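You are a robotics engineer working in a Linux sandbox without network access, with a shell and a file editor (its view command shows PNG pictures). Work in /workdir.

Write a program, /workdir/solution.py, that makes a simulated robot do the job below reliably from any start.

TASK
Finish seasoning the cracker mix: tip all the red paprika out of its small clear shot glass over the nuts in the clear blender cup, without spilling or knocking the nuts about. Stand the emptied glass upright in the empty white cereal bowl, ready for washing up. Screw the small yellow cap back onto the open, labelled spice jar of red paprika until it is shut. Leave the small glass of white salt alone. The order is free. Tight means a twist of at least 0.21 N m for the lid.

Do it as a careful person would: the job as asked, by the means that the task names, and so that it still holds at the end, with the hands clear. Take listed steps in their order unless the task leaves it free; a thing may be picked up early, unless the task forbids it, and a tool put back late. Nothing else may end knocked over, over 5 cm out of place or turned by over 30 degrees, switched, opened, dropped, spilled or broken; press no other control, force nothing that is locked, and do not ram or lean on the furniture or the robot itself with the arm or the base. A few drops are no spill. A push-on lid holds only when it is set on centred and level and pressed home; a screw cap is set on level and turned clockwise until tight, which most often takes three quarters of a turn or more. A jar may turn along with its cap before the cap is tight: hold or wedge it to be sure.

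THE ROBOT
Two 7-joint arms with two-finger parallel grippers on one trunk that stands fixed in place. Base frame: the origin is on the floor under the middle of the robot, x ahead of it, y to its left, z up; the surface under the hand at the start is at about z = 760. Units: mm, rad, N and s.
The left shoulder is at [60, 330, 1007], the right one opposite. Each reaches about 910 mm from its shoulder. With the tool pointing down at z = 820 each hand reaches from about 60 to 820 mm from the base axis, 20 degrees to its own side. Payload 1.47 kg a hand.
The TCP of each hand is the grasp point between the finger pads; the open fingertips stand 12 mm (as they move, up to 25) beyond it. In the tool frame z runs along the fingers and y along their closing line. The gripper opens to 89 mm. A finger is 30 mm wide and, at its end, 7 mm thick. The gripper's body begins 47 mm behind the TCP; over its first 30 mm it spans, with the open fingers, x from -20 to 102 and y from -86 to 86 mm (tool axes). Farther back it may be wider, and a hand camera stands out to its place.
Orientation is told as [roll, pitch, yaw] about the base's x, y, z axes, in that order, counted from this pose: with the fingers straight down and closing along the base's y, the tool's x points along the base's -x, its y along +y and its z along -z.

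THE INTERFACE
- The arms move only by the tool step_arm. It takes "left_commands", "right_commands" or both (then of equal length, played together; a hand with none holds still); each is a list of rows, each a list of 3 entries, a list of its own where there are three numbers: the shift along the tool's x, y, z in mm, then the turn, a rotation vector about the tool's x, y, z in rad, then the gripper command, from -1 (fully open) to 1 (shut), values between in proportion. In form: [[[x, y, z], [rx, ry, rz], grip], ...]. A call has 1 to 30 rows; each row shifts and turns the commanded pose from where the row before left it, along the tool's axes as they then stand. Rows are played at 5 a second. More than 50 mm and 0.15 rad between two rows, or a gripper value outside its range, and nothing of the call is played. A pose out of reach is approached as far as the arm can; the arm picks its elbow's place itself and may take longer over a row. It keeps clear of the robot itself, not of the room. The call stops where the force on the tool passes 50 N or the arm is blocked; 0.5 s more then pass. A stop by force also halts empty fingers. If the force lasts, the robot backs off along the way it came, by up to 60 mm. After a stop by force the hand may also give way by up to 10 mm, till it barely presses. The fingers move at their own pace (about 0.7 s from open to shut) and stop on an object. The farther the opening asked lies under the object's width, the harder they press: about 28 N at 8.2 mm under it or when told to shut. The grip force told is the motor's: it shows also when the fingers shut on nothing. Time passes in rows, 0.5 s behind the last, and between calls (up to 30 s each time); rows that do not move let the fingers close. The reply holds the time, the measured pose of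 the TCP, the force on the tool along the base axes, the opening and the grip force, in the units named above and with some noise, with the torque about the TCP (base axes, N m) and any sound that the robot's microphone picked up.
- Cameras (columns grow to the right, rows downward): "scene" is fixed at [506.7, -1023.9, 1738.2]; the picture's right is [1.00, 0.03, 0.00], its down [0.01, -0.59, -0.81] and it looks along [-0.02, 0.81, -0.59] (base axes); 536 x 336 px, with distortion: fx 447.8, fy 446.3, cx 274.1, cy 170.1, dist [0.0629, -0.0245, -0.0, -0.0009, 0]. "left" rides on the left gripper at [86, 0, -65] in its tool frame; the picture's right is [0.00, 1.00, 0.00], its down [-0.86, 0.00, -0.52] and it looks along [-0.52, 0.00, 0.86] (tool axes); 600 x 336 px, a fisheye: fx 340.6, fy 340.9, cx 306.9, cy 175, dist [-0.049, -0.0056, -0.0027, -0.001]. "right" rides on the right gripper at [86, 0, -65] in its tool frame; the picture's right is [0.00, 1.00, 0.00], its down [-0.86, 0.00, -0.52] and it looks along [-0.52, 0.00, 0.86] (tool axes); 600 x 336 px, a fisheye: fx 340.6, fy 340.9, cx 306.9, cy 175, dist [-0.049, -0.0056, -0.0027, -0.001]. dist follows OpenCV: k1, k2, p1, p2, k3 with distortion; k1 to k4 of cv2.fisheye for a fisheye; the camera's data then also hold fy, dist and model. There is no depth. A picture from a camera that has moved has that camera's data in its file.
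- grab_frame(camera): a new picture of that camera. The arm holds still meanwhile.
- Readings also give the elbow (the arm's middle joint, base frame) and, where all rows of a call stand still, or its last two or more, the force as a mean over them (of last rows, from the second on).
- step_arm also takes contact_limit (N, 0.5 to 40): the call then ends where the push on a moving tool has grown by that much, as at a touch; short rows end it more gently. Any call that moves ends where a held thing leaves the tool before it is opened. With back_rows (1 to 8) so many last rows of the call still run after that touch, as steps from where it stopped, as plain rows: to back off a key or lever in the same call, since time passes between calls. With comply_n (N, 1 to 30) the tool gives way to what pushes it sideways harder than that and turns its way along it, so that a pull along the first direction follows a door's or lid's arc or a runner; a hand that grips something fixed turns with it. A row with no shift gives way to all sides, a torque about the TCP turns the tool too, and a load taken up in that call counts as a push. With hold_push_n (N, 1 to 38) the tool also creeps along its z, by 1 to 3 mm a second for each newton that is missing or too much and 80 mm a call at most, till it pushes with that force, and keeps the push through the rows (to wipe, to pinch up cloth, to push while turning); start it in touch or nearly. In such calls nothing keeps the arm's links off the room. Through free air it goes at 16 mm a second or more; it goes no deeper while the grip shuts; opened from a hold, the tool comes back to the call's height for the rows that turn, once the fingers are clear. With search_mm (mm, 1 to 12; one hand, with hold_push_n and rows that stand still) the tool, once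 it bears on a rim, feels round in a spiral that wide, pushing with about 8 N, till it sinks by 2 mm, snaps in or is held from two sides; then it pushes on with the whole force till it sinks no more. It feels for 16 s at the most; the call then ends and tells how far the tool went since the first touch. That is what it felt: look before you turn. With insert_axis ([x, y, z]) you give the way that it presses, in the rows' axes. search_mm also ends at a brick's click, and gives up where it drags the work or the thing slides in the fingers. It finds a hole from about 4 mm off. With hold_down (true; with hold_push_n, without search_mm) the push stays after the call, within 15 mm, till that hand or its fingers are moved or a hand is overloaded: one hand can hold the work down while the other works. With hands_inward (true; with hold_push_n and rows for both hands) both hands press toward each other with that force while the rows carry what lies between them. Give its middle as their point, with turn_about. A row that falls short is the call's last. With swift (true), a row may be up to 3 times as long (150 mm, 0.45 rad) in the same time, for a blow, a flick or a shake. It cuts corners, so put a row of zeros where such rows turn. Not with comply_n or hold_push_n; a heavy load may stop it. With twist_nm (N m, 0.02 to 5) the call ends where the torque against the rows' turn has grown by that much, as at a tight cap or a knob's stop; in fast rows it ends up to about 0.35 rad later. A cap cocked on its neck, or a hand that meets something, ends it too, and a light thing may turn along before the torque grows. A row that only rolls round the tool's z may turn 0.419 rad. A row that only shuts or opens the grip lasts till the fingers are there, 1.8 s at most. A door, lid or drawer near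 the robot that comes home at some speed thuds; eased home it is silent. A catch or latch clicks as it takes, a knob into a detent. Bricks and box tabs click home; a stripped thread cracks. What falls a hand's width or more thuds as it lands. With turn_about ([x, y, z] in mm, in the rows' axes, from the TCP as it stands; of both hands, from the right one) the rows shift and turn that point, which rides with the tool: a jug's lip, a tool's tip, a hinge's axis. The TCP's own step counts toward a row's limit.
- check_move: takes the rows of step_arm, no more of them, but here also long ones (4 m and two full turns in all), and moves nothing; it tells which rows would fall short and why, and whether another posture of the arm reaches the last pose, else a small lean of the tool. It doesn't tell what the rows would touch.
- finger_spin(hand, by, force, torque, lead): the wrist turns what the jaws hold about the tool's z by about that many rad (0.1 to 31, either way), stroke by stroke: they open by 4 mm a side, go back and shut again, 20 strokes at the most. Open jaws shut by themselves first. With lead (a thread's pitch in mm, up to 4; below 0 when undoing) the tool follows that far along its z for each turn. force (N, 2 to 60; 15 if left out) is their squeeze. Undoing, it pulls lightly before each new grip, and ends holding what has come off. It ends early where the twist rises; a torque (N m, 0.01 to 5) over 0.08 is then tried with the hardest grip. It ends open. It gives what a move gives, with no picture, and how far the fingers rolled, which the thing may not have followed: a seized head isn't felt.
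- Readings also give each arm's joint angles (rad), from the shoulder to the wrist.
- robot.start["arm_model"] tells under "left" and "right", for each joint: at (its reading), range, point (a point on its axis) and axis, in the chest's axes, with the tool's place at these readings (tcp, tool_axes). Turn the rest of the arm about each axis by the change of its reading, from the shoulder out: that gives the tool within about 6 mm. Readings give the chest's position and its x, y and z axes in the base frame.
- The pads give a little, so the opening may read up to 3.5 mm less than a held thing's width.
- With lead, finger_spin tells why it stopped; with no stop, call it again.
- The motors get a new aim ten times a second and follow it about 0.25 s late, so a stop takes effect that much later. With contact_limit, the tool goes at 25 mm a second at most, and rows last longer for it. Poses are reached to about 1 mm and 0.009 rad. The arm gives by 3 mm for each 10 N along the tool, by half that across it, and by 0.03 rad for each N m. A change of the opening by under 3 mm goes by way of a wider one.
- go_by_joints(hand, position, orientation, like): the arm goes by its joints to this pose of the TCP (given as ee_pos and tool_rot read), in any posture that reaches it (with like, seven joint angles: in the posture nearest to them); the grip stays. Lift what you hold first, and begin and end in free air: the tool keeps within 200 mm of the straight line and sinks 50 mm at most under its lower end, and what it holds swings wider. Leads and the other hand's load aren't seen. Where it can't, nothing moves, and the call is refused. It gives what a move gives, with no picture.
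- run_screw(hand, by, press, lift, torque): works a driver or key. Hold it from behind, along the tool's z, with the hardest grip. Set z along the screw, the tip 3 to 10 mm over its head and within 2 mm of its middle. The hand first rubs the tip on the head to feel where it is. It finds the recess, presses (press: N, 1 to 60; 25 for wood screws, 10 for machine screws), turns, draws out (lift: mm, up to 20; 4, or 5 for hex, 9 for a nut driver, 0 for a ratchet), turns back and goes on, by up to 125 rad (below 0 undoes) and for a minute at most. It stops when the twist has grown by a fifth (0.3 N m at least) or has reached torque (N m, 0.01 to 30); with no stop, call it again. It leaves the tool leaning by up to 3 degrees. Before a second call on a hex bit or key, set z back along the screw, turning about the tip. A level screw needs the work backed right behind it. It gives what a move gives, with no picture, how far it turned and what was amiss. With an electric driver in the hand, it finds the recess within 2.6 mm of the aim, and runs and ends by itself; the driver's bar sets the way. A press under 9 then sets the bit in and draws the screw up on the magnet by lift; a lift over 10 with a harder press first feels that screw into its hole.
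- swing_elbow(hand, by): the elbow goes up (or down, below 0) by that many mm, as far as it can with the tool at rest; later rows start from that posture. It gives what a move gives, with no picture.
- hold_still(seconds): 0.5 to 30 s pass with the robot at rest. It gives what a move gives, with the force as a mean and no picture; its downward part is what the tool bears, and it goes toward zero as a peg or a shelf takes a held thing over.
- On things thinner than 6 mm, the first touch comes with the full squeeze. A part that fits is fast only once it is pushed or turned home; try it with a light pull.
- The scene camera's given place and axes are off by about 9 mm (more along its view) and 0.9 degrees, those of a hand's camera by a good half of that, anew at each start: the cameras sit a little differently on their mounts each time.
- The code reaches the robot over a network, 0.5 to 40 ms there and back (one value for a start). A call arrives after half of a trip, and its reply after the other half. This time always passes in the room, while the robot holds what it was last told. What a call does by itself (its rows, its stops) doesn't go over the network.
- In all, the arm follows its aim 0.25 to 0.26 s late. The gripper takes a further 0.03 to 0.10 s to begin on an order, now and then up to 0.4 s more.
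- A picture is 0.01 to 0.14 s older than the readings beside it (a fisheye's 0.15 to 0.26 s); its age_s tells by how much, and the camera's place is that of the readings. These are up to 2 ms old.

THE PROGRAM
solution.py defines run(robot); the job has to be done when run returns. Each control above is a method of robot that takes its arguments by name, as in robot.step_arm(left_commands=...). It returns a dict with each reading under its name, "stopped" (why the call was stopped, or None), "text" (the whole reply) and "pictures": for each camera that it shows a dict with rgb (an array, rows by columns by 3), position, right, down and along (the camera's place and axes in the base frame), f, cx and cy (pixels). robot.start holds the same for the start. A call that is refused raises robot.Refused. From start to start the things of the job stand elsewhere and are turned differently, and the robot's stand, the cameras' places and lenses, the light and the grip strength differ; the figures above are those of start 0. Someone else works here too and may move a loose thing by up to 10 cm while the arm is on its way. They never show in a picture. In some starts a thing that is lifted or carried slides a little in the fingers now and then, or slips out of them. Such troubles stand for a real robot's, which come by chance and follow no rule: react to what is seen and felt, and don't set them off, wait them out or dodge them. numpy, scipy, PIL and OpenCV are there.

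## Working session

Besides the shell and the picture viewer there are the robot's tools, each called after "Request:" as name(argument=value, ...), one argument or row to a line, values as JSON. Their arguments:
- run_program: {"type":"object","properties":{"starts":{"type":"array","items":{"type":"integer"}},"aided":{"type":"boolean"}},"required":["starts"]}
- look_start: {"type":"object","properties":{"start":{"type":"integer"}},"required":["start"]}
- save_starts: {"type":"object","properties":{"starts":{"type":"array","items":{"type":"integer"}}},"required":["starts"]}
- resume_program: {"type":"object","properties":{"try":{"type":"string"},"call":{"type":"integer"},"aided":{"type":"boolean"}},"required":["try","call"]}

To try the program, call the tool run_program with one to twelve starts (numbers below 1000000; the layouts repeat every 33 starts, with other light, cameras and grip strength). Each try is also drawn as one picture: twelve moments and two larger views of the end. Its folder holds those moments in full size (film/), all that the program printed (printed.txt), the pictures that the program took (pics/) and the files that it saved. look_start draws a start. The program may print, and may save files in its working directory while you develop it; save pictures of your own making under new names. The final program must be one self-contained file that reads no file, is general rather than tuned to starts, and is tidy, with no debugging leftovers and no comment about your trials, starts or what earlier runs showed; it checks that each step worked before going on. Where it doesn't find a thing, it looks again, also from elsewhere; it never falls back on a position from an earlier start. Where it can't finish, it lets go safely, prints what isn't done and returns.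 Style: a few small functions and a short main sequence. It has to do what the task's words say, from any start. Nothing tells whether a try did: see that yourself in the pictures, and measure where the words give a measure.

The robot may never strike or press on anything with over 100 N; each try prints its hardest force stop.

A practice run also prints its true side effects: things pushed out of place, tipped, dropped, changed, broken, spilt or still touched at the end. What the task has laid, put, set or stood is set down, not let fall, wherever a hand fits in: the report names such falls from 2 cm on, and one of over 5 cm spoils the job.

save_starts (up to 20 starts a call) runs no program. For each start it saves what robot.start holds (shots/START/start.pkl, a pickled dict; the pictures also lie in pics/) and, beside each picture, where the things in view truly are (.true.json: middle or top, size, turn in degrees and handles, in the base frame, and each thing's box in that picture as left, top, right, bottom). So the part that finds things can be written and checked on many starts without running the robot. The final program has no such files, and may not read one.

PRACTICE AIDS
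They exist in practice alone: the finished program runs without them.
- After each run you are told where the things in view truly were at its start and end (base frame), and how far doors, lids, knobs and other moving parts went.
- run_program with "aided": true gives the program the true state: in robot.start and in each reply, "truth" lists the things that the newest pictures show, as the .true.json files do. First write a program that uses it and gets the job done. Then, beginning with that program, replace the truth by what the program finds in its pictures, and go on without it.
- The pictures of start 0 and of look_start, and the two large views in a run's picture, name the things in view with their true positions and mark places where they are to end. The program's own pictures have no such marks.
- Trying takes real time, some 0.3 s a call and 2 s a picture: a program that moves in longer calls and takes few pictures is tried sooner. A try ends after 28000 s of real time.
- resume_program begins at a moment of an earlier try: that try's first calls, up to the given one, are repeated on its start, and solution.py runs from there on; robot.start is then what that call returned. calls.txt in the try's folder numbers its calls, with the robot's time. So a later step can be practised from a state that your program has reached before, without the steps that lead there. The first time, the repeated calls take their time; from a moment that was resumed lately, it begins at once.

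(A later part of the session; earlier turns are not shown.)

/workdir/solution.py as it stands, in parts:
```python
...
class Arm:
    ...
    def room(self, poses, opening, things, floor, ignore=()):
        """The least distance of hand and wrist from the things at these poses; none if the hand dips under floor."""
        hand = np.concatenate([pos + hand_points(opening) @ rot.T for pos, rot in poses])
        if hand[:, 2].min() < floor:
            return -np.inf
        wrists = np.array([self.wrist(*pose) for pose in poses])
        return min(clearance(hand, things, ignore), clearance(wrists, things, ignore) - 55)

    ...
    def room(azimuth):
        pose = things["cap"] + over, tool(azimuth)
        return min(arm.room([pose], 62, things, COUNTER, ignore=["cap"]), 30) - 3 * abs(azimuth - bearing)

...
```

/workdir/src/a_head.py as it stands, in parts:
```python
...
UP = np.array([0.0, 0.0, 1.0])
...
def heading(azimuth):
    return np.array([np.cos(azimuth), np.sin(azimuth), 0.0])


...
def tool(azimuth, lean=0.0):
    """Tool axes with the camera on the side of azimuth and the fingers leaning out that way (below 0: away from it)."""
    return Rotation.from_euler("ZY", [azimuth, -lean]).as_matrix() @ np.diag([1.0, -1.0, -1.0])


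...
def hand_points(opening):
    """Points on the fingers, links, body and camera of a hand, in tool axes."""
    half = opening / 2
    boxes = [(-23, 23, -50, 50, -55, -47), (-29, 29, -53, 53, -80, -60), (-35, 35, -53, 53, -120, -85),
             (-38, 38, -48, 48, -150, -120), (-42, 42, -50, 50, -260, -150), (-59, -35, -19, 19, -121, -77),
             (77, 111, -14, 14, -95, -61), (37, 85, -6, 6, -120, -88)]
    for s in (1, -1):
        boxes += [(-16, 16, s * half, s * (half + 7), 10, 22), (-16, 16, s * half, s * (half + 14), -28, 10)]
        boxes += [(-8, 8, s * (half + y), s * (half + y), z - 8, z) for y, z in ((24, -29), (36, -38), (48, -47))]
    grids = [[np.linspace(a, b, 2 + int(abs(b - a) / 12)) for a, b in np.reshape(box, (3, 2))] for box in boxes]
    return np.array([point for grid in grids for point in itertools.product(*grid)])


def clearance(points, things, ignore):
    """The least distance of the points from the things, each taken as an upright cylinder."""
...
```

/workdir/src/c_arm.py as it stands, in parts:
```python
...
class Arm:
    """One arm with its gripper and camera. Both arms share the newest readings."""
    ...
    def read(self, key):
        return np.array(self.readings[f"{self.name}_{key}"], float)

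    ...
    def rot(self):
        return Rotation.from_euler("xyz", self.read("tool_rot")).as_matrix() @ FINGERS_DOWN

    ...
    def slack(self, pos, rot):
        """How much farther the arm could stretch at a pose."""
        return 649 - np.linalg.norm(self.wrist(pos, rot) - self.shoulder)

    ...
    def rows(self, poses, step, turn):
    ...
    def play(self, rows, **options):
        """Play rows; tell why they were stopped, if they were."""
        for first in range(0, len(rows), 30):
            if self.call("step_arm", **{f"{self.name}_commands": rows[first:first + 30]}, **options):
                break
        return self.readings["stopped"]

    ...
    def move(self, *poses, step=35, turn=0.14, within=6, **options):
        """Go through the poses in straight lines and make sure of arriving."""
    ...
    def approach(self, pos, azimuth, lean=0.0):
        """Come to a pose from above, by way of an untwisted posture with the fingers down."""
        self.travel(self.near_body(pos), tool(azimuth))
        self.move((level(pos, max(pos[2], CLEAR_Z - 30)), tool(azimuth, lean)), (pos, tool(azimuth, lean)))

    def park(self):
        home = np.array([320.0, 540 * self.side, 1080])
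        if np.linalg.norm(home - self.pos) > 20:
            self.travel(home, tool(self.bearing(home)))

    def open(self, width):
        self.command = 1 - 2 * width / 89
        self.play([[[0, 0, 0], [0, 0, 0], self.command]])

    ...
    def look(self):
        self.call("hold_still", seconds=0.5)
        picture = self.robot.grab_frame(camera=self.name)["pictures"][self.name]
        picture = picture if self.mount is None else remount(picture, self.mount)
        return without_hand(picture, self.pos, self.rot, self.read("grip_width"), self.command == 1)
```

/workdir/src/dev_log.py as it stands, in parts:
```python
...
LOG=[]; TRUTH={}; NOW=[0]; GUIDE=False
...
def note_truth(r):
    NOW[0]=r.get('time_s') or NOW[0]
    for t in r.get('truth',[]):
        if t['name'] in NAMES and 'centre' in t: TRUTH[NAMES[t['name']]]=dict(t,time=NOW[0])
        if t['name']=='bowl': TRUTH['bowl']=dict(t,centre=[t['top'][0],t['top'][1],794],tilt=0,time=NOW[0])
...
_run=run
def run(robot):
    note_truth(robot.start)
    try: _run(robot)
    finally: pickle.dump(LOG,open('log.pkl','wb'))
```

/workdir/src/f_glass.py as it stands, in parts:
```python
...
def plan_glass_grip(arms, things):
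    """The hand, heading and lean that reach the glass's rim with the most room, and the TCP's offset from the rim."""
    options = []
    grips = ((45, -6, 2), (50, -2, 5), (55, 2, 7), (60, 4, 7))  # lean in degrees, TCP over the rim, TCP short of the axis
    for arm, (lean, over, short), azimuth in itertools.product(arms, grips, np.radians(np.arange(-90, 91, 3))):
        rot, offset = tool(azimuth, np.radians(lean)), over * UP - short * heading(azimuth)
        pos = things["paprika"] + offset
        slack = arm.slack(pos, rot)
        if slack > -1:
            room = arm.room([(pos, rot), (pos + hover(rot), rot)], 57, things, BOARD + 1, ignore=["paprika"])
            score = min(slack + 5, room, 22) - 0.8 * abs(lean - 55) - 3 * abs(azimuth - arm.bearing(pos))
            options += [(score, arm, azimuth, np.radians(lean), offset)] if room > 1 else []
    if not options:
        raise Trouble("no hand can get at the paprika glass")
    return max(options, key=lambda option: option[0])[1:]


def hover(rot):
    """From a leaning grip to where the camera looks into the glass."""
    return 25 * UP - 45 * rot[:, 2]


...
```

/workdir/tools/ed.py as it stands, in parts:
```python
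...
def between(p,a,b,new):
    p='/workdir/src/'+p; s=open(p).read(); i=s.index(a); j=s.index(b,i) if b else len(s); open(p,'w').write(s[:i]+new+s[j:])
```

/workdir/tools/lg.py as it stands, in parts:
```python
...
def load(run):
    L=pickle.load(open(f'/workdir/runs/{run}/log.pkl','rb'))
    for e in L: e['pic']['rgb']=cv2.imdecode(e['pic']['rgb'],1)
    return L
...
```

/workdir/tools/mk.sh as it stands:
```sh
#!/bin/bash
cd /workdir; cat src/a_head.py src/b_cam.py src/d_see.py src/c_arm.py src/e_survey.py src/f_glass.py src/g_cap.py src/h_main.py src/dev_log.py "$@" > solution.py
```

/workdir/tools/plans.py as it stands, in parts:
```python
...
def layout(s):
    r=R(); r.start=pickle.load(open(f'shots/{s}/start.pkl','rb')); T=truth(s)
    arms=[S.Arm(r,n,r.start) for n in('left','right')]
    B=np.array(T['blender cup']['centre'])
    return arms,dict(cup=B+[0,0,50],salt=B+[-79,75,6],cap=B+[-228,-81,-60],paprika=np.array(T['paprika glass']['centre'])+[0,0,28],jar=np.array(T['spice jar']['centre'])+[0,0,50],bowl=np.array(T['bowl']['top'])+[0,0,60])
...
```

Request:
run_program(
  starts=[99,101,109,115],
  aided=true,
)

```text
start 99: the program ran to its end; ended at 440 s after 289 calls; force stops 0; side effects: none; picture: runs/018_start99/film.png
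truly, at the start (base frame, mm): paprika glass middle [894.0, 123.0, 788.0], turned -108.0 degrees; blender cup middle [748.0, 101.0, 838.0], turned -90.0 degrees; bowl top [387.0, -163.0, 768.0], turned -133.0 degrees; spice jar middle [333.0, 167.0, 810.0], turned -51.0 degrees; cereal bowl middle [387.0, -163.0, 794.0], turned -133.0 degrees
truly, at the end (base frame, mm): paprika glass middle [894.0, 123.0, 788.0], turned -108.0 degrees; blender cup middle [748.0, 101.0, 838.0], turned -90.0 degrees; bowl top [387.0, -163.0, 768.0], turned -133.0 degrees; spice jar middle [333.0, 167.0, 810.0], turned -52.0 degrees; lid middle [333.0, 167.0, 855.0], turned 79.0 degrees; blender beater middle [660.0, 520.0, 788.0], turned to -0.0 degrees (shut 0.0, open 360.0)
truly, parts that move: blender beater turns from 0 (shut) to 360 (open) degrees: -0 at the start, -0 to -0 on the way, -0 at the end; dehydrator heat dial turns from 0 (shut) to 300 (open) degrees: 0 at the start, 0 to 0 on the way, 0 at the end; blender switch turns from 0 (shut) to 60 (open) degrees: 0 at the start, 0 to 0 on the way, 0 at the end; pulse button slides from 0 (shut) to 3 (open) mm: -0 at the start, -0 to -0 on the way, -0 at the end
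45, -0.01]))] {'paprika': ([894.0, 123.0, 788.0], 0), 'cup': ([748.0, 101.0, 838.0], 0), 'bowl': ([387.0, -163.0, 794], 0), 'jar': ([333.0, 167.0, 810.0], 0), 'salt': ([669.0, 176.0, 816.0], 0), 'cap': ([520.0, 20.0, 769.0], 0)}
[248] found {'cap': (0.73, [-0.5, -1.0, 0.0]), 'bowl': (0.66, [-2.5, 2.0, 0.0]), 'cup': (0.36, [2.5, -2.5, 0.0]), 'salt': (0.45, [-1.0, 0.5, 0.0]), 'paprika': (0.37, [-1.0, 1.0, 0.0]), 'jar': (0.29, [-1.0, 0.5, 0.0])}
Trouble: no hand can get at the paprika glass
[248] at ['season:833', 'pick_glass:557', 'plan_glass_grip:546'] []
[248] [(array([ 320.1,  539.8, 1079.9]), array(88.9), array([-0.69, -0.49,  0.01,  2.18,  0.01,  1.45, -0.01])), (array([ 319.8, -540.2, 1079.8]), array(88.6), array([-0.69, -0.49,  0.01,  2.18,  0.01,  1.45, -0.01]))] {'paprika': ([894.0, 123.0, 788.0], 0), 'cup': ([748.0, 101.0, 838.0], 0), 'bowl': ([387.0, -163.0, 794], 0), 'jar': ([333.0, 167.0, 810.0], 0), 'salt': ([669.0, 176.0, 816.0], 0), 'cap': ([520.0, 20.0, 769.0], 0)}
[308] found {'cap': (0.71, [-0.5, -1.0, 0.0]), 'bowl': (0.71, [-1.0, 2.0, 0.0]), 'cup': (0.36, [4.0, -1.0, 0.0]), 'salt': (0.43, [-1.0, 0.5, 0.0]), 'paprika': (0.41, [-1.0, 1.0, 0.0]), 'jar': (0.27, [-1.0, 0.5, 0.0])}
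[324] #60 locate cap ['sight', 'pick_cap'] score 0.56 shift 1.1 err [-1.  0.]
[328] #61 locate cap ['sight', 'pick_cap'] score 0.56 shift 0.5 err [-1.   0.5]
[336] #62 held cap centre [ 0.93  0.   18.12] lean 0 true [ 1.16  0.16 17.2 ] tilt 0 tool 0
[345]   no hold at 0.0
[346] holder right 10.0 [ 1.3  0.7  0.1  2.1 -1.8  1.4  2.7]
[348] #63 locate jar ['sight', 'hold_jar'] score 0.31 shift 1.1 err [-1.5 -0.5]
[351] #64 locate jar ['sight', 'hold_jar'] score 0.27 shift 2.2 err [-3.5 -1.5]
[362] #65 locate jar ['sight', 'seat_cap'] score 0.28 shift 1.1 err [-1.   0.5]
[364] #66 held cap centre [ 1.28  0.   18.12] lean -1 true [ 1.61  0.27 17.49] tilt 1 tool 1
[368] touch [-1.75 -1.3  26.2 ] 17.085846289057827
[372] search [ 0.65 -0.5  14.8 ] 5.679043666149141 stopped in row 5 (left hand): it sank and bears again, or is held from two sides; the commanded pose is now the measured one
[413] #67 held cap centre [ 0.24  0.   18.58] lean -0 true [ 1.16  0.19 17.1 ] tilt 0 tool 0
[413] turned 254.0 2.51668583332696 -0.008333333333333356
[426] tighten -0.01 [0.   0.24 0.26 0.28 0.3  0.34] [-0.04  0.03  0.35] [-0.09  0.01 -0.33]
[435] #68 locate cap ['sight', 'close_jar'] score 0.51 shift 0.5 err [-1.5 -1. ]
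Not done: tip the paprika over the nuts, stand the glass in the bowl

start 101: the program ran to its end; ended at 285 s after 180 calls; force stops 0; side effects: none; picture: runs/018_start101/film.png
truly, at the start (base frame, mm): paprika glass middle [791.0, 97.0, 816.0], turned -115.0 degrees; blender cup middle [698.0, 51.0, 838.0], turned -90.0 degrees; bowl top [361.0, -394.0, 768.0], turned -33.0 degrees; spice jar middle [315.0, 142.0, 810.0], turned 162.0 degrees
truly, at the end (base frame, mm): paprika glass middle [360.0, -394.0, 796.0], turned -87.0 degrees; blender cup middle [698.0, 51.0, 838.0], turned -90.0 degrees; bowl top [361.0, -394.0, 768.0], turned -33.0 degrees; spice jar middle [315.0, 141.0, 810.0], turned 163.0 degrees; cereal bowl middle [361.0, -394.0, 794.0], turned -33.0 degrees; blender beater middle [610.0, 470.0, 788.0], turned to -0.0 degrees (shut 0.0, open 360.0); black blender lid middle [610.0, 470.0, 783.0], turned -70.0 degrees; wooden spatula middle [570.0, 740.0, 766.0], turned -82.0 degrees; sponge middle [575.0, -335.0, 776.0]
truly, parts that move: blender beater turns from 0 (shut) to 360 (open) degrees: -0 at the start, -0 to -0 on the way, -0 at the end; pulse button slides from 0 (shut) to 3 (open) mm: -0 at the start, -0 to -0 on the way, -0 at the end; blender switch turns from 0 (shut) to 60 (open) degrees: 0 at the start, 0 to 0 on the way, 0 at the end
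[56] found {'cap': (0.7, [0.0, -0.5, 0.0]), 'bowl': (0.52, [-2.0, 0.5, 0.0]), 'cup': (0.41, [3.0, -2.0, 0.0]), 'salt': (0.43, [-0.5, -0.5, 0.0]), 'paprika': (0.37, [0.0, 0.0, 0.0]), 'jar': (0.3, [-1.0, 0.0, 0.0])}
[80] #12 locate paprika ['sight', 'pick_glass'] score 0.35 shift 2.5 err [-0.5  2.5]
[85] #13 locate paprika ['sight', 'pick_glass'] score 0.37 shift 0.5 err [-1.   2.5]
[92] #14 held paprika centre [-20.58   0.    22.94] lean 55 true [-18.16   0.03  24.14] tilt 1 tool 55
[97] #15 locate cup ['sight', 'pour'] score 0.55 shift 2.0 err [ 1. -2.]
[98] #16 held paprika centre [-19.29   0.    24.65] lean 51 true [-18.99  -0.46  24.17] tilt 22 tool 33
[98] pour az 150 9 35.0
[108] #17 locate cup ['sight', 'pour'] score 0.43 shift 1.4 err [ 0. -3.]
[134] #19 held paprika centre [-19.2    0.    23.45] lean 53 true [-18.99  -0.1   24.5 ] tilt 55 tool 0
[134] red 0.0000
[140] #20 locate bowl ['sight', 'stand_in_bowl'] score 0.63 shift 2.2 err [-1.   2.5]
[142] #21 locate bowl ['sight', 'stand_in_bowl'] score 0.46 shift 0.0 err [-1.   2.5]
[144] #22 held paprika centre [-20.42   0.    22.69] lean 55 true [-18.54  -0.58  24.98] tilt 2 tool 53
[152] set down [-1.5  0.1  0.1]
[156] #23 locate salt ['stand_in_bowl', 'season'] score 0.51 shift 1.6 err [-0.5  1. ]
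[166] #24 locate cap ['sight', 'pick_cap'] score 0.56 shift 0.5 err [0. 0.]
[171] #25 locate cap ['sight', 'pick_cap'] score 0.56 shift 0.5 err [-0.5  0. ]
[179] #26 held cap centre [-0.15  0.   17.32] lean 0 true [-0.57  0.11 17.4 ] tilt 0 tool 0
[189] holder right 0.0 [ 1.6  0.7 -0.1  2.  -1.5  1.4  2.7]
[190] #27 locate jar ['sight', 'hold_jar'] score 0.33 shift 1.6 err [-0.5 -1.5]
[194] #28 locate jar ['sight', 'hold_jar'] score 0.28 shift 2.0 err [-2.5 -1.5]
[203] #29 locate jar ['sight', 'seat_cap'] score 0.29 shift 1.4 err [-1.5  0.5]
[206] #30 held cap centre [-0.18  0.   17.31] lean -2 true [-0.43  0.07 16.9 ] tilt 0 tool 0
[210] touch [-0.2 -1.9 25.9] 17.585398772254166
[218] search [ 2.7  0.4 14.5] 6.192463806250089 stopped in row 5 (left hand): it sank and bears again, or is held from two sides; the commanded pose is now the measured one
[260] #31 held cap centre [ 0.04  0.   18.83] lean -0 true [-0.03 -0.05 18.2 ] tilt 1 tool 0
[260] turned 254.0 3.366764999731231 -0.005000000000000002
[270] tighten 0.0 [0.   0.24 0.26 0.29 0.34] [0.02 0.01 0.34] [ 0.08 -0.11 -0.34]
[280] #32 locate cap ['sight', 'close_jar'] score 0.51 shift 1.4 err [-1.5 -1.5]
Done

start 109: the program ran to its end; ended at 274 s after 177 calls; force stops 0; side effects: none; picture: runs/018_start109/film.png
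truly, at the start (base frame, mm): paprika glass middle [742.0, 191.0, 816.0], turned 156.0 degrees; blender cup middle [698.0, 101.0, 838.0], turned -90.0 degrees; bowl top [352.0, -255.0, 768.0], turned 14.0 degrees; spice jar middle [361.0, -20.0, 810.0], turned 63.0 degrees; cereal bowl middle [352.0, -255.0, 794.0], turned 14.0 degrees
truly, at the end (base frame, mm): paprika glass middle [352.0, -252.0, 796.0], turned -165.0 degrees; blender cup middle [698.0, 101.0, 838.0], turned -90.0 degrees; bowl top [352.0, -255.0, 768.0], turned 14.0 degrees; spice jar middle [361.0, -20.0, 810.0], turned 63.0 degrees; cereal bowl middle [352.0, -255.0, 794.0], turned 14.0 degrees; blender beater middle [610.0, 520.0, 788.0], turned to -0.0 degrees (shut 0.0, open 360.0); black blender lid middle [610.0, 520.0, 783.0], turned -70.0 degrees
truly, parts that move: blender beater turns from 0 (shut) to 360 (open) degrees: -0 at the start, -0 to -0 on the way, -0 at the end; dehydrator heat dial turns from 0 (shut) to 300 (open) degrees: 0 at the start, 0 to 0 on the way, 0 at the end; dehydrator door turns from 0 (shut) to 125 (open) degrees: 0 at the start, 0 to 0 on the way, 0 at the end
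[56] found {'cap': (0.71, [0.0, -1.0, 0.0]), 'bowl': (0.65, [-2.0, 1.0, 0.0]), 'cup': (0.39, [0.0, -2.5, 0.0]), 'salt': (0.44, [-0.5, 0.5, 0.0]), 'paprika': (0.42, [-0.5, -1.0, 0.0]), 'jar': (0.3, [-0.5, -1.5, 0.0])}
[79] #12 locate paprika ['sight', 'pick_glass'] score 0.31 shift 3.5 err [-1.   2.5]
[82] #13 locate paprika ['sight', 'pick_glass'] score 0.37 shift 0.0 err [-1.   2.5]
[91] #14 held paprika centre [-20.1    0.    24.02] lean 51 true [-18.89  -0.3   24.46] tilt 1 tool 55
[96] #15 locate cup ['sight', 'pour'] score 0.53 shift 0.0 err [ 0.  -2.5]
[97] #16 held paprika centre [-21.65   0.    22.4 ] lean 54 true [-20.13  -0.29  24.24] tilt 20 tool 33
[97] pour az 150 0 35.0
[106] #17 locate cup ['sight', 'pour'] score 0.43 shift 0.0 err [ 0.  -2.5]
[132] #19 held paprika centre [-20.84   0.    23.01] lean 52 true [-20.06  -0.18  24.1 ] tilt 53 tool 0
[132] red 0.0000
[137] #20 locate bowl ['sight', 'stand_in_bowl'] score 0.62 shift 1.0 err [-2.  2.]
[140] #21 locate bowl ['sight', 'stand_in_bowl'] score 0.46 shift 1.0 err [-3.  2.]
[141] #22 held paprika centre [-20.62   0.    24.4 ] lean 48 true [-18.63  -1.06  24.67] tilt 3 tool 52
[149] set down [ 0.6 -0.6 -0.2]
[153] #23 locate salt ['stand_in_bowl', 'season'] score 0.54 shift 2.1 err [-1.5  0.5]
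[163] #24 locate cap ['sight', 'pick_cap'] score 0.52 shift 0.7 err [ 0.5 -0.5]
[167] #25 locate cap ['sight', 'pick_cap'] score 0.54 shift 0.7 err [ 0. -1.]
[175] #26 held cap centre [-0.19  0.   18.46] lean -1 true [ 0.61  0.52 17.6 ] tilt 0 tool 0
[183] holder left -0.0 [ 1.3  0.5  0.1  2.4 -1.7  1.4  2.9]
[184] #27 locate jar ['sight', 'hold_jar'] score 0.30 shift 1.8 err [-2.  -0.5]
[187] #28 locate jar ['sight', 'hold_jar'] score 0.23 shift 2.0 err [-4.  -0.5]
[195] #29 locate jar ['sight', 'seat_cap'] score 0.27 shift 2.5 err [ 0.5 -0.5]
[198] #30 held cap centre [-0.35  0.   15.88] lean -0 true [ 1.15  0.27 14.2 ] tilt 1 tool 1
[205] touch [-0.25  0.2  11.9 ] 5.015141650088594
[247] #31 held cap centre [ 0.    0.   17.92] lean 0 true [ 0.62  0.08 16.6 ] tilt 0 tool 0
[247] turned 253.0 2.6833511666607137 0.0
[259] tighten 0.02 [0.   0.24 0.23 0.28 0.31 0.34] [0.02 0.01 0.37] [-0.01  0.   -0.35]
[269] #32 locate cap ['sight', 'close_jar'] score 0.53 shift 1.1 err [-3.  0.]
Done

start 115: the program ran to its end; ended at 272 s after 176 calls; force stops 0; side effects: none; picture: runs/018_start115/film.png
truly, at the start (base frame, mm): paprika glass middle [897.0, -48.0, 788.0], turned 126.0 degrees; blender cup middle [748.0, 51.0, 838.0], turned -90.0 degrees; bowl top [437.0, -351.0, 768.0], turned 124.0 degrees; spice jar middle [459.0, 268.0, 810.0], turned -107.0 degrees
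truly, at the end (base frame, mm): paprika glass middle [442.0, -349.0, 796.0], turned 44.0 degrees; blender cup middle [748.0, 51.0, 838.0], turned -90.0 degrees; bowl top [437.0, -351.0, 768.0], turned 124.0 degrees; spice jar middle [460.0, 269.0, 810.0], turned -108.0 degrees; cereal bowl middle [437.0, -351.0, 794.0], turned 124.0 degrees; lid middle [460.0, 269.0, 855.0], turned 178.0 degrees
truly, parts that move: blender beater turns from 0 (shut) to 360 (open) degrees: -0 at the start, -0 to -0 on the way, -0 at the end; pulse button slides from 0 (shut) to 3 (open) mm: -0 at the start, -0 to -0 on the way, -0 at the end; blender switch turns from 0 (shut) to 60 (open) degrees: 0 at the start, 0 to 0 on the way, 0 at the end
[56] found {'cap': (0.73, [-0.5, -0.5, 0.0]), 'bowl': (0.62, [1.5, 1.0, 0.0]), 'cup': (0.39, [4.0, -3.5, 0.0]), 'salt': (0.43, [-1.0, -0.5, 0.0]), 'paprika': (0.38, [-1.0, -0.5, 0.0]), 'jar': (0.33, [0.5, -1.5, 0.0])}
[80] #12 locate paprika ['sight', 'pick_glass'] score 0.32 shift 0.0 err [-1.  -0.5]
[84] #13 locate paprika ['sight', 'pick_glass'] score 0.37 shift 0.5 err [-1. -1.]
[93] #14 held paprika centre [-19.7    0.    23.69] lean 55 true [-19.95  -0.02  23.47] tilt 0 tool 55
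[97] #15 locate cup ['sight', 'pour'] score 0.56 shift 1.0 err [ 3.  -3.5]
[98] #16 held paprika centre [-20.62   0.    23.41] lean 55 true [-19.34   0.36  24.14] tilt 22 tool 33
[98] pour az 150 0 -35.0
[107] #17 locate cup ['sight', 'pour'] score 0.44 shift 2.2 err [ 2.  -1.5]
[134] #19 held paprika centre [-18.79   0.    25.94] lean 49 true [-17.43  -1.7   24.94] tilt 49 tool 0
[134] red 0.0000
[139] #20 locate bowl ['sight', 'stand_in_bowl'] score 0.64 shift 1.0 err [0.5 1. ]
[142] #21 locate bowl ['sight', 'stand_in_bowl'] score 0.50 shift 1.4 err [-0.5  2. ]
[143] #22 held paprika centre [-19.87   0.    24.92] lean 43 true [-16.72  -2.01  23.32] tilt 8 tool 48
[150] set down [ 0.2 -0.2 -2. ]
[154] #23 locate salt ['stand_in_bowl', 'season'] score 0.54 shift 4.5 err [-1.  0.]
[162] #24 locate cap ['sight', 'pick_cap'] score 0.57 shift 0.7 err [ 0. -1.]
[167] #25 locate cap ['sight', 'pick_cap'] score 0.56 shift 0.5 err [ 0.  -1.5]
[175] #26 held cap centre [ 0.45  0.   17.4 ] lean 1 true [-0.23 -0.67 17.1 ] tilt 0 tool 0
[184] holder right 100.0 [ 0.7  0.9  0.   1.6  1.9  1.1 -2.5]
[185] #27 locate jar ['sight', 'hold_jar'] score 0.32 shift 1.5 err [0.5 0. ]
[188] #28 locate jar ['sight', 'hold_jar'] score 0.26 shift 2.0 err [ 0.5 -2. ]
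[199] #29 locate jar ['sight', 'seat_cap'] score 0.27 shift 1.0 err [0.5 0. ]
[201] #30 held cap centre [ 1.26  0.   25.81] lean -3 true [-0.11 -0.11 26.3 ] tilt 1 tool 0
[207] touch [ 0.2 -1.1 24.2] 7.379001565717886
[247] #31 held cap centre [ 0.21  0.   17.25] lean -1 true [ 0.26 -0.27 17.1 ] tilt 1 tool 0
[247] turned 253.0 3.850082499774544 -0.023333333333333355
[256] tighten -0.02 [0.   0.27 0.32 0.33] [0.04 0.   0.32] [ 0.06 -0.02 -0.3 ]
[266] #32 locate cap ['sight', 'close_jar'] score 0.46 shift 2.1 err [ 1.5 -1.5]
Done
```

```bash
cd /workdir; cat > exp/probe.py <<'E'

def run(robot):
    note_truth(robot.start)
    readings = dict(robot.start); arms = [Arm(robot, n, readings) for n in ("left", "right")]
    arm = arms[0]; arms[1].park(); arm.open(57)
    th = dict(cup=np.array([748.,101,888]), paprika=np.array([894.,123,816]))
    first = True
    for lean, azs in ((60,(-48,-40,-32)),(55,(-48,-42,-36,-28)),(50,(-42,-36,-28,-20)),(45,(-36,-30,-22,-12)),(40,(-24,-14))):
        for az in azs:
            a, l = np.radians(az), np.radians(lean); rot = tool(a, l); pos = th['paprika'] - 2*UP - 7*heading(a)
            try:
                if first: arm.approach(pos + 90*UP - 30*heading(a), a, l); first = False
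                arm.move((pos + 65*UP - 5*heading(a), rot), step=20)
                st = arm.play(arm.rows([(pos, rot)], 2, .1), contact_limit=2)
                hand = arm.pos + hand_points(57) @ arm.rot.T; off = hand - th['cup']
                gap = np.maximum(np.hypot(off[:,0],off[:,1])-53, off[:,2])
                print(lean, az, 'slack', round(arm.slack(pos,rot)), 'planned room', round(clearance(pos+hand_points(57)@rot.T, th, ['paprika'])), 'left', (arm.pos-pos).round(1), 'contact' if st else 'free', 'gap', round(gap.min()), hand_points(57)[gap.argmin()], arm.read('force'), arm.read('torque'))
                arm.move((arm.pos + 65*UP - 5*heading(a), rot), step=20)
            except Trouble as t: print(lean, az, t)
    arm.look(); print(TRUTH['cup'], TRUTH['paprika'])
E
tools/mk.sh exp/probe.py
```

```text
(no output)
```

Request:
run_program(
  starts=[99],
  aided=true,
)

```text
start 99: the program ran to its end; ended at 157 s after 66 calls; force stops 0; side effects: none; picture: runs/019_start99/film.png
truly, at the start (base frame, mm): paprika glass middle [894.0, 123.0, 788.0], turned -108.0 degrees; blender cup middle [748.0, 101.0, 838.0], turned -90.0 degrees; bowl top [387.0, -163.0, 768.0], turned -133.0 degrees; spice jar middle [333.0, 167.0, 810.0], turned -51.0 degrees; cereal bowl middle [387.0, -163.0, 794.0], turned -133.0 degrees
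truly, at the end (base frame, mm): paprika glass middle [894.0, 123.0, 788.0], turned -108.0 degrees; blender cup middle [744.0, 99.0, 838.0], turned -89.0 degrees; bowl top [387.0, -163.0, 768.0], turned -133.0 degrees; spice jar middle [333.0, 167.0, 810.0], turned -51.0 degrees; macadamia nut middle [767.0, 106.0, 868.0], turned -2.0 degrees; macadamia nut middle [768.0, 130.0, 861.0], turned -32.0 degrees; macadamia nut middle [768.0, 89.0, 868.0], turned -2.0 degrees; macadamia nut middle [749.0, 134.0, 864.0], turned -179.0 degrees; macadamia nut middle [750.0, 82.0, 862.0], turned 33.0 degrees; macadamia nut middle [737.0, 105.0, 860.0], turned 29.0 degrees; macadamia nut middle [715.0, 104.0, 865.0], turned 17.0 degrees; linseed dish middle [995.0, 100.0, 783.0], turned -90.0 degrees; bamboo chopping board middle [744.0, 109.0, 774.0], turned -90.0 degrees; kitchen scale tare button middle [997.0, 241.0, 779.0], slid to -0.0 (shut 0.0, open 2.0); teaspoon middle [697.0, -3.0, 795.0], turned 36.0 degrees; yeast flake dish middle [995.0, -25.0, 775.0], turned -90.0 degrees
truly, parts that move: kitchen scale tare button slides from 0 (shut) to 2 (open) mm: -0 at the start, -0 to -0 on the way, -0 at the end
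60 -48 slack 13 planned room -1 left [ 0.2  0.8 -0.5] free gap -1 [ -8.   76.5 -55. ] [-0.1  0.1  0.8] [0.   0.01 0.  ]
60 -40 slack 24 planned room -1 left [-3.6  3.1 52.5] contact gap -1 [ -8.   76.5 -55. ] [ 0.2 -0.1  0.7] [0.   0.05 0.03]
60 -32 slack 30 planned room -10 left [ 0.2  3.8 18. ] contact gap -6 [-35.    53.   -96.67] [-1.   0.4  0.3] [-0.02  0.09 -0.06]
55 -48 slack 8 planned room 0 left [-0.6  0.9  2.7] free gap -1 [ -8.   76.5 -55. ] [-0.8  0.9  0.4] [ 0.01  0.01 -0.02]
55 -42 slack 17 planned room 0 left [-0.7 -1.4  0.4] free gap -1 [ -8.   76.5 -55. ] [ 0.5  0.1 -0.3] [ 0.01 -0.01  0.03]
55 -36 slack 24 planned room -2 left [ 1.5 -0.7 -0.7] free gap -2 [-35.    53.   -96.67] [ 0.7 -0.1 -0.9] [0. 0. 0.]
55 -28 slack 29 planned room -18 left [-1.8  1.  37.8] contact gap -13 [-35.  53. -85.] [-0.1  0.5  0.1] [ 0.   -0.03  0.  ]
50 -42 slack 11 planned room 1 left [ 2.2  0.1 -1.5] free gap 4 [ -8.   76.5 -55. ] [ 0.1 -0.4 -0.1] [-0.01  0.01  0.01]
50 -36 slack 18 planned room -2 left [ 1.3 -1.1 -0.8] free gap -2 [ -11.67   53.   -120.  ] [ 1.  -0.3 -0.1] [-0.01 -0.02 -0.01]
50 -28 slack 24 planned room -18 left [-1.6 -1.2 26.7] contact gap -12 [-35.  53. -85.] [0.6 0.7 0.2] [-0.04  0.03 -0.02]
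50 -20 slack 27 planned room -28 left [-1.5  1.  32.1] contact gap -14 [-35.  53. -85.] [-0.3  0.4 -0.4] [-0.01  0.01 -0.02]
45 -36 slack 11 planned room -2 left [ 2.4 -2.4 -0.1] free gap -3 [ -23.33   53.   -120.  ] [-0.6  0.8  0.7] [ 0.02  0.01 -0.02]
45 -30 slack 16 planned room -14 left [-1.2  0.8  0.2] free gap -14 [ -35.     53.   -108.33] [ 0.1  0.  -0.2] [ 0.   -0.02  0.02]
45 -22 slack 20 planned room -22 left [-3.1  0.2 21.9] contact gap -14 [-35.  53. -85.] [ 0.2 -0.4  0. ] [-0.01  0.01 -0.01]
45 -12 slack 21 planned room -22 left [-2.5  0.2 52.8] contact gap -6 [-59.  19. -77.] [0.6 0.2 0.6] [-0.01  0.01 -0.04]
40 -24 slack 9 planned room -14 left [-1.5  0.6  0.8] contact gap -15 [-35.    53.   -96.67] [0.2 0.9 0.2] [-0.01 -0.02 -0.01]
40 -14 slack 11 planned room -15 left [-3.3  1.  34.8] contact gap -8 [-59.  19. -88.] [-0.5  0.1 -0.6] [-0.03 -0.05  0.  ]
{'name': 'blender cup', 'centre': [744.0, 99.0, 838.0], 'size': [101.0, 104.0, 100.0], 'yaw': -89.0, 'tilt': 0, 'foot_top_z': [788.0, 888.0], 'time': 156.8} {'name': 'paprika glass', 'centre': [894.0, 123.0, 788.0], 'size': [41.0, 40.0, 56.0], 'yaw': -108.0, 'tilt': 0, 'foot_top_z': [760.0, 816.0], 'time': 156.8}
```

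```bash
cd /workdir; python3 - <<'E'
import sys; sys.path.insert(0,'tools'); from ed import *
between('a_head.py','    boxes = [(-23','    for s in (1, -1)','''    boxes = [(-23, 23, -50, 50, -55, -47), (-59, -35, -19, 19, -121, -77), (77, 111, -14, 14, -95, -61), (37, 85, -6, 6, -120, -88)]
    for x, y, back, front in ((29, 53, -80, -60), (35, 53, -120, -85), (38, 48, -150, -120), (42, 50, -260, -150)):
        boxes += [(-x, x, 10 - y, y - 10, back, front), (10 - x, x - 10, -y, y, back, front)]
''')
sub('a_head.py','((24, -29), (36, -38), (48, -47))','((24, -29), (35, -38), (42, -47))')
sub('f_glass.py','if room > 1 else','if room > -3 else')
E
tools/mk.sh; cat > tools/plan0.py <<'E'
import sys; sys.path[:0]=['/workdir','/workdir/tools']
import solution as S, numpy as np,time
from plans import layout
rng=np.random.default_rng(0)
for s in (0,2,3):
  for k in range(6):
    arms,th=layout(s); th['cup']=th['cup']+[3,-2,0]+np.r_[rng.normal(0,1.5,2),0]; th['paprika']=th['paprika']+np.r_[rng.normal(0,1.5,2),0]; t=time.time()
    a,az,lean,off=S.plan_glass_grip(arms,th); pos=th['paprika']+off; rot=S.tool(az,lean)
    print(s,f"{a.name[0]} az {np.degrees(az):4.0f} lean {np.degrees(lean):.0f} slack {a.slack(pos,rot):4.0f} gap {a.room([(pos,rot),(pos+S.hover(rot),rot)],57,th,789,['paprika']):3.0f}",round(time.time()-t,1))
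E
python3 tools/plan0.py; grep -h "chest position" -r runs/01[789]*/calls.txt | head -3; python3 - <<'E'
import pickle,numpy as np
for s in range(0,40,4):
    d=pickle.load(open(f'/workdir/shots/{s}/start.pkl','rb')); print(s,d['chest position'],np.round(d['arm_model']['left']['point'][0],1))
E
```

```text
0 l az  -51 lean 55 slack    2 gap   5 0.1
0 l az  -51 lean 55 slack    2 gap   7 0.1
0 l az  -51 lean 55 slack    4 gap   6 0.1
0 l az  -51 lean 55 slack    5 gap   5 0.1
0 l az  -51 lean 55 slack    3 gap   7 0.1
0 l az  -51 lean 55 slack    4 gap   3 0.1
2 l az  -87 lean 55 slack    5 gap   4 0.3
2 l az  -69 lean 55 slack   64 gap   5 0.3
2 l az  -69 lean 55 slack   62 gap   6 0.3
2 l az  -69 lean 55 slack   61 gap   9 0.3
2 l az  -72 lean 55 slack   51 gap   9 0.3
2 l az  -69 lean 55 slack   60 gap   9 0.2
3 l az  -90 lean 55 slack   95 gap  14 0.3
3 l az  -90 lean 55 slack   97 gap  13 0.4
3 l az  -90 lean 55 slack   97 gap  13 0.4
3 l az  -90 lean 55 slack   92 gap  16 0.4
3 l az  -90 lean 55 slack   93 gap  17 0.3
3 l az  -90 lean 55 slack   95 gap  15 0.3
0 [-0.1, 0.1, 1007.1] [ 60. 330.   0.]
4 [0.0, 0.0, 1007.0] [ 60. 330.   0.]
8 [0.1, -0.3, 1006.9] [ 60. 330.   0.]
12 [-0.1, -0.0, 1007.1] [ 60. 330.   0.]
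16 [-0.1, 0.1, 1007.1] [ 60. 330.   0.]
20 [-0.2, -0.0, 1007.0] [ 60. 330.   0.]
24 [0.2, 0.1, 1007.0] [ 60. 330.   0.]
28 [0.1, 0.0, 1007.2] [ 60. 330.   0.]
32 [0.2, -0.0, 1006.9] [ 60. 330.   0.]
36 [0.0, -0.0, 1007.1] [ 60. 330.   0.]
```

```bash
cd /workdir; python3 - <<'E'
import sys; sys.path.insert(0,'tools'); from ed import *
sub('f_glass.py','min(slack + 5, room, 22)','min(slack - 4, room, 22)')
sub('dev_log.py','''    try: _run(robot)
    finally: pickle.dump(LOG,open('log.pkl','wb'))''','''    import io
    out=io.StringIO()
    try:
        with contextlib.redirect_stdout(out): _run(robot)
    finally:
        pickle.dump(LOG,open('log.pkl','wb')); open('full.txt','w').write(out.getvalue())
        print('\\n'.join(l[:260] for l in out.getvalue().split('\\n') if any(k in l for k in ('Trouble','one','] at','missing','pour az','red ','search','tighten','set down'))))''')
E
tools/mk.sh; python3 tools/plan0.py | head -8;  python3 tools/mock.py 0 | cut -c1-200
```

```text
0 l az  -45 lean 55 slack   13 gap   1 0.1
0 l az  -48 lean 55 slack    7 gap   2 0.1
0 l az  -48 lean 55 slack   10 gap   2 0.1
0 l az  -45 lean 55 slack   15 gap   1 0.1
0 l az  -48 lean 55 slack    8 gap   2 0.1
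0 l az  -48 lean 55 slack   10 gap   1 0.1
2 l az  -69 lean 55 slack   63 gap   3 0.3
2 l az  -69 lean 55 slack   64 gap   5 0.3
[9] pour az 150 0 35.0
[16] red 1.0000
[17] pour az 150 0 35.0
[24] red 0.0000
[28] set down [-0.  -0.   5.8]
[103] tighten 0.0 [0.  0.1 0.2 0.3 0.4] [0.   0.   0.82] [-0.02  0.01  0.01]
Done
```

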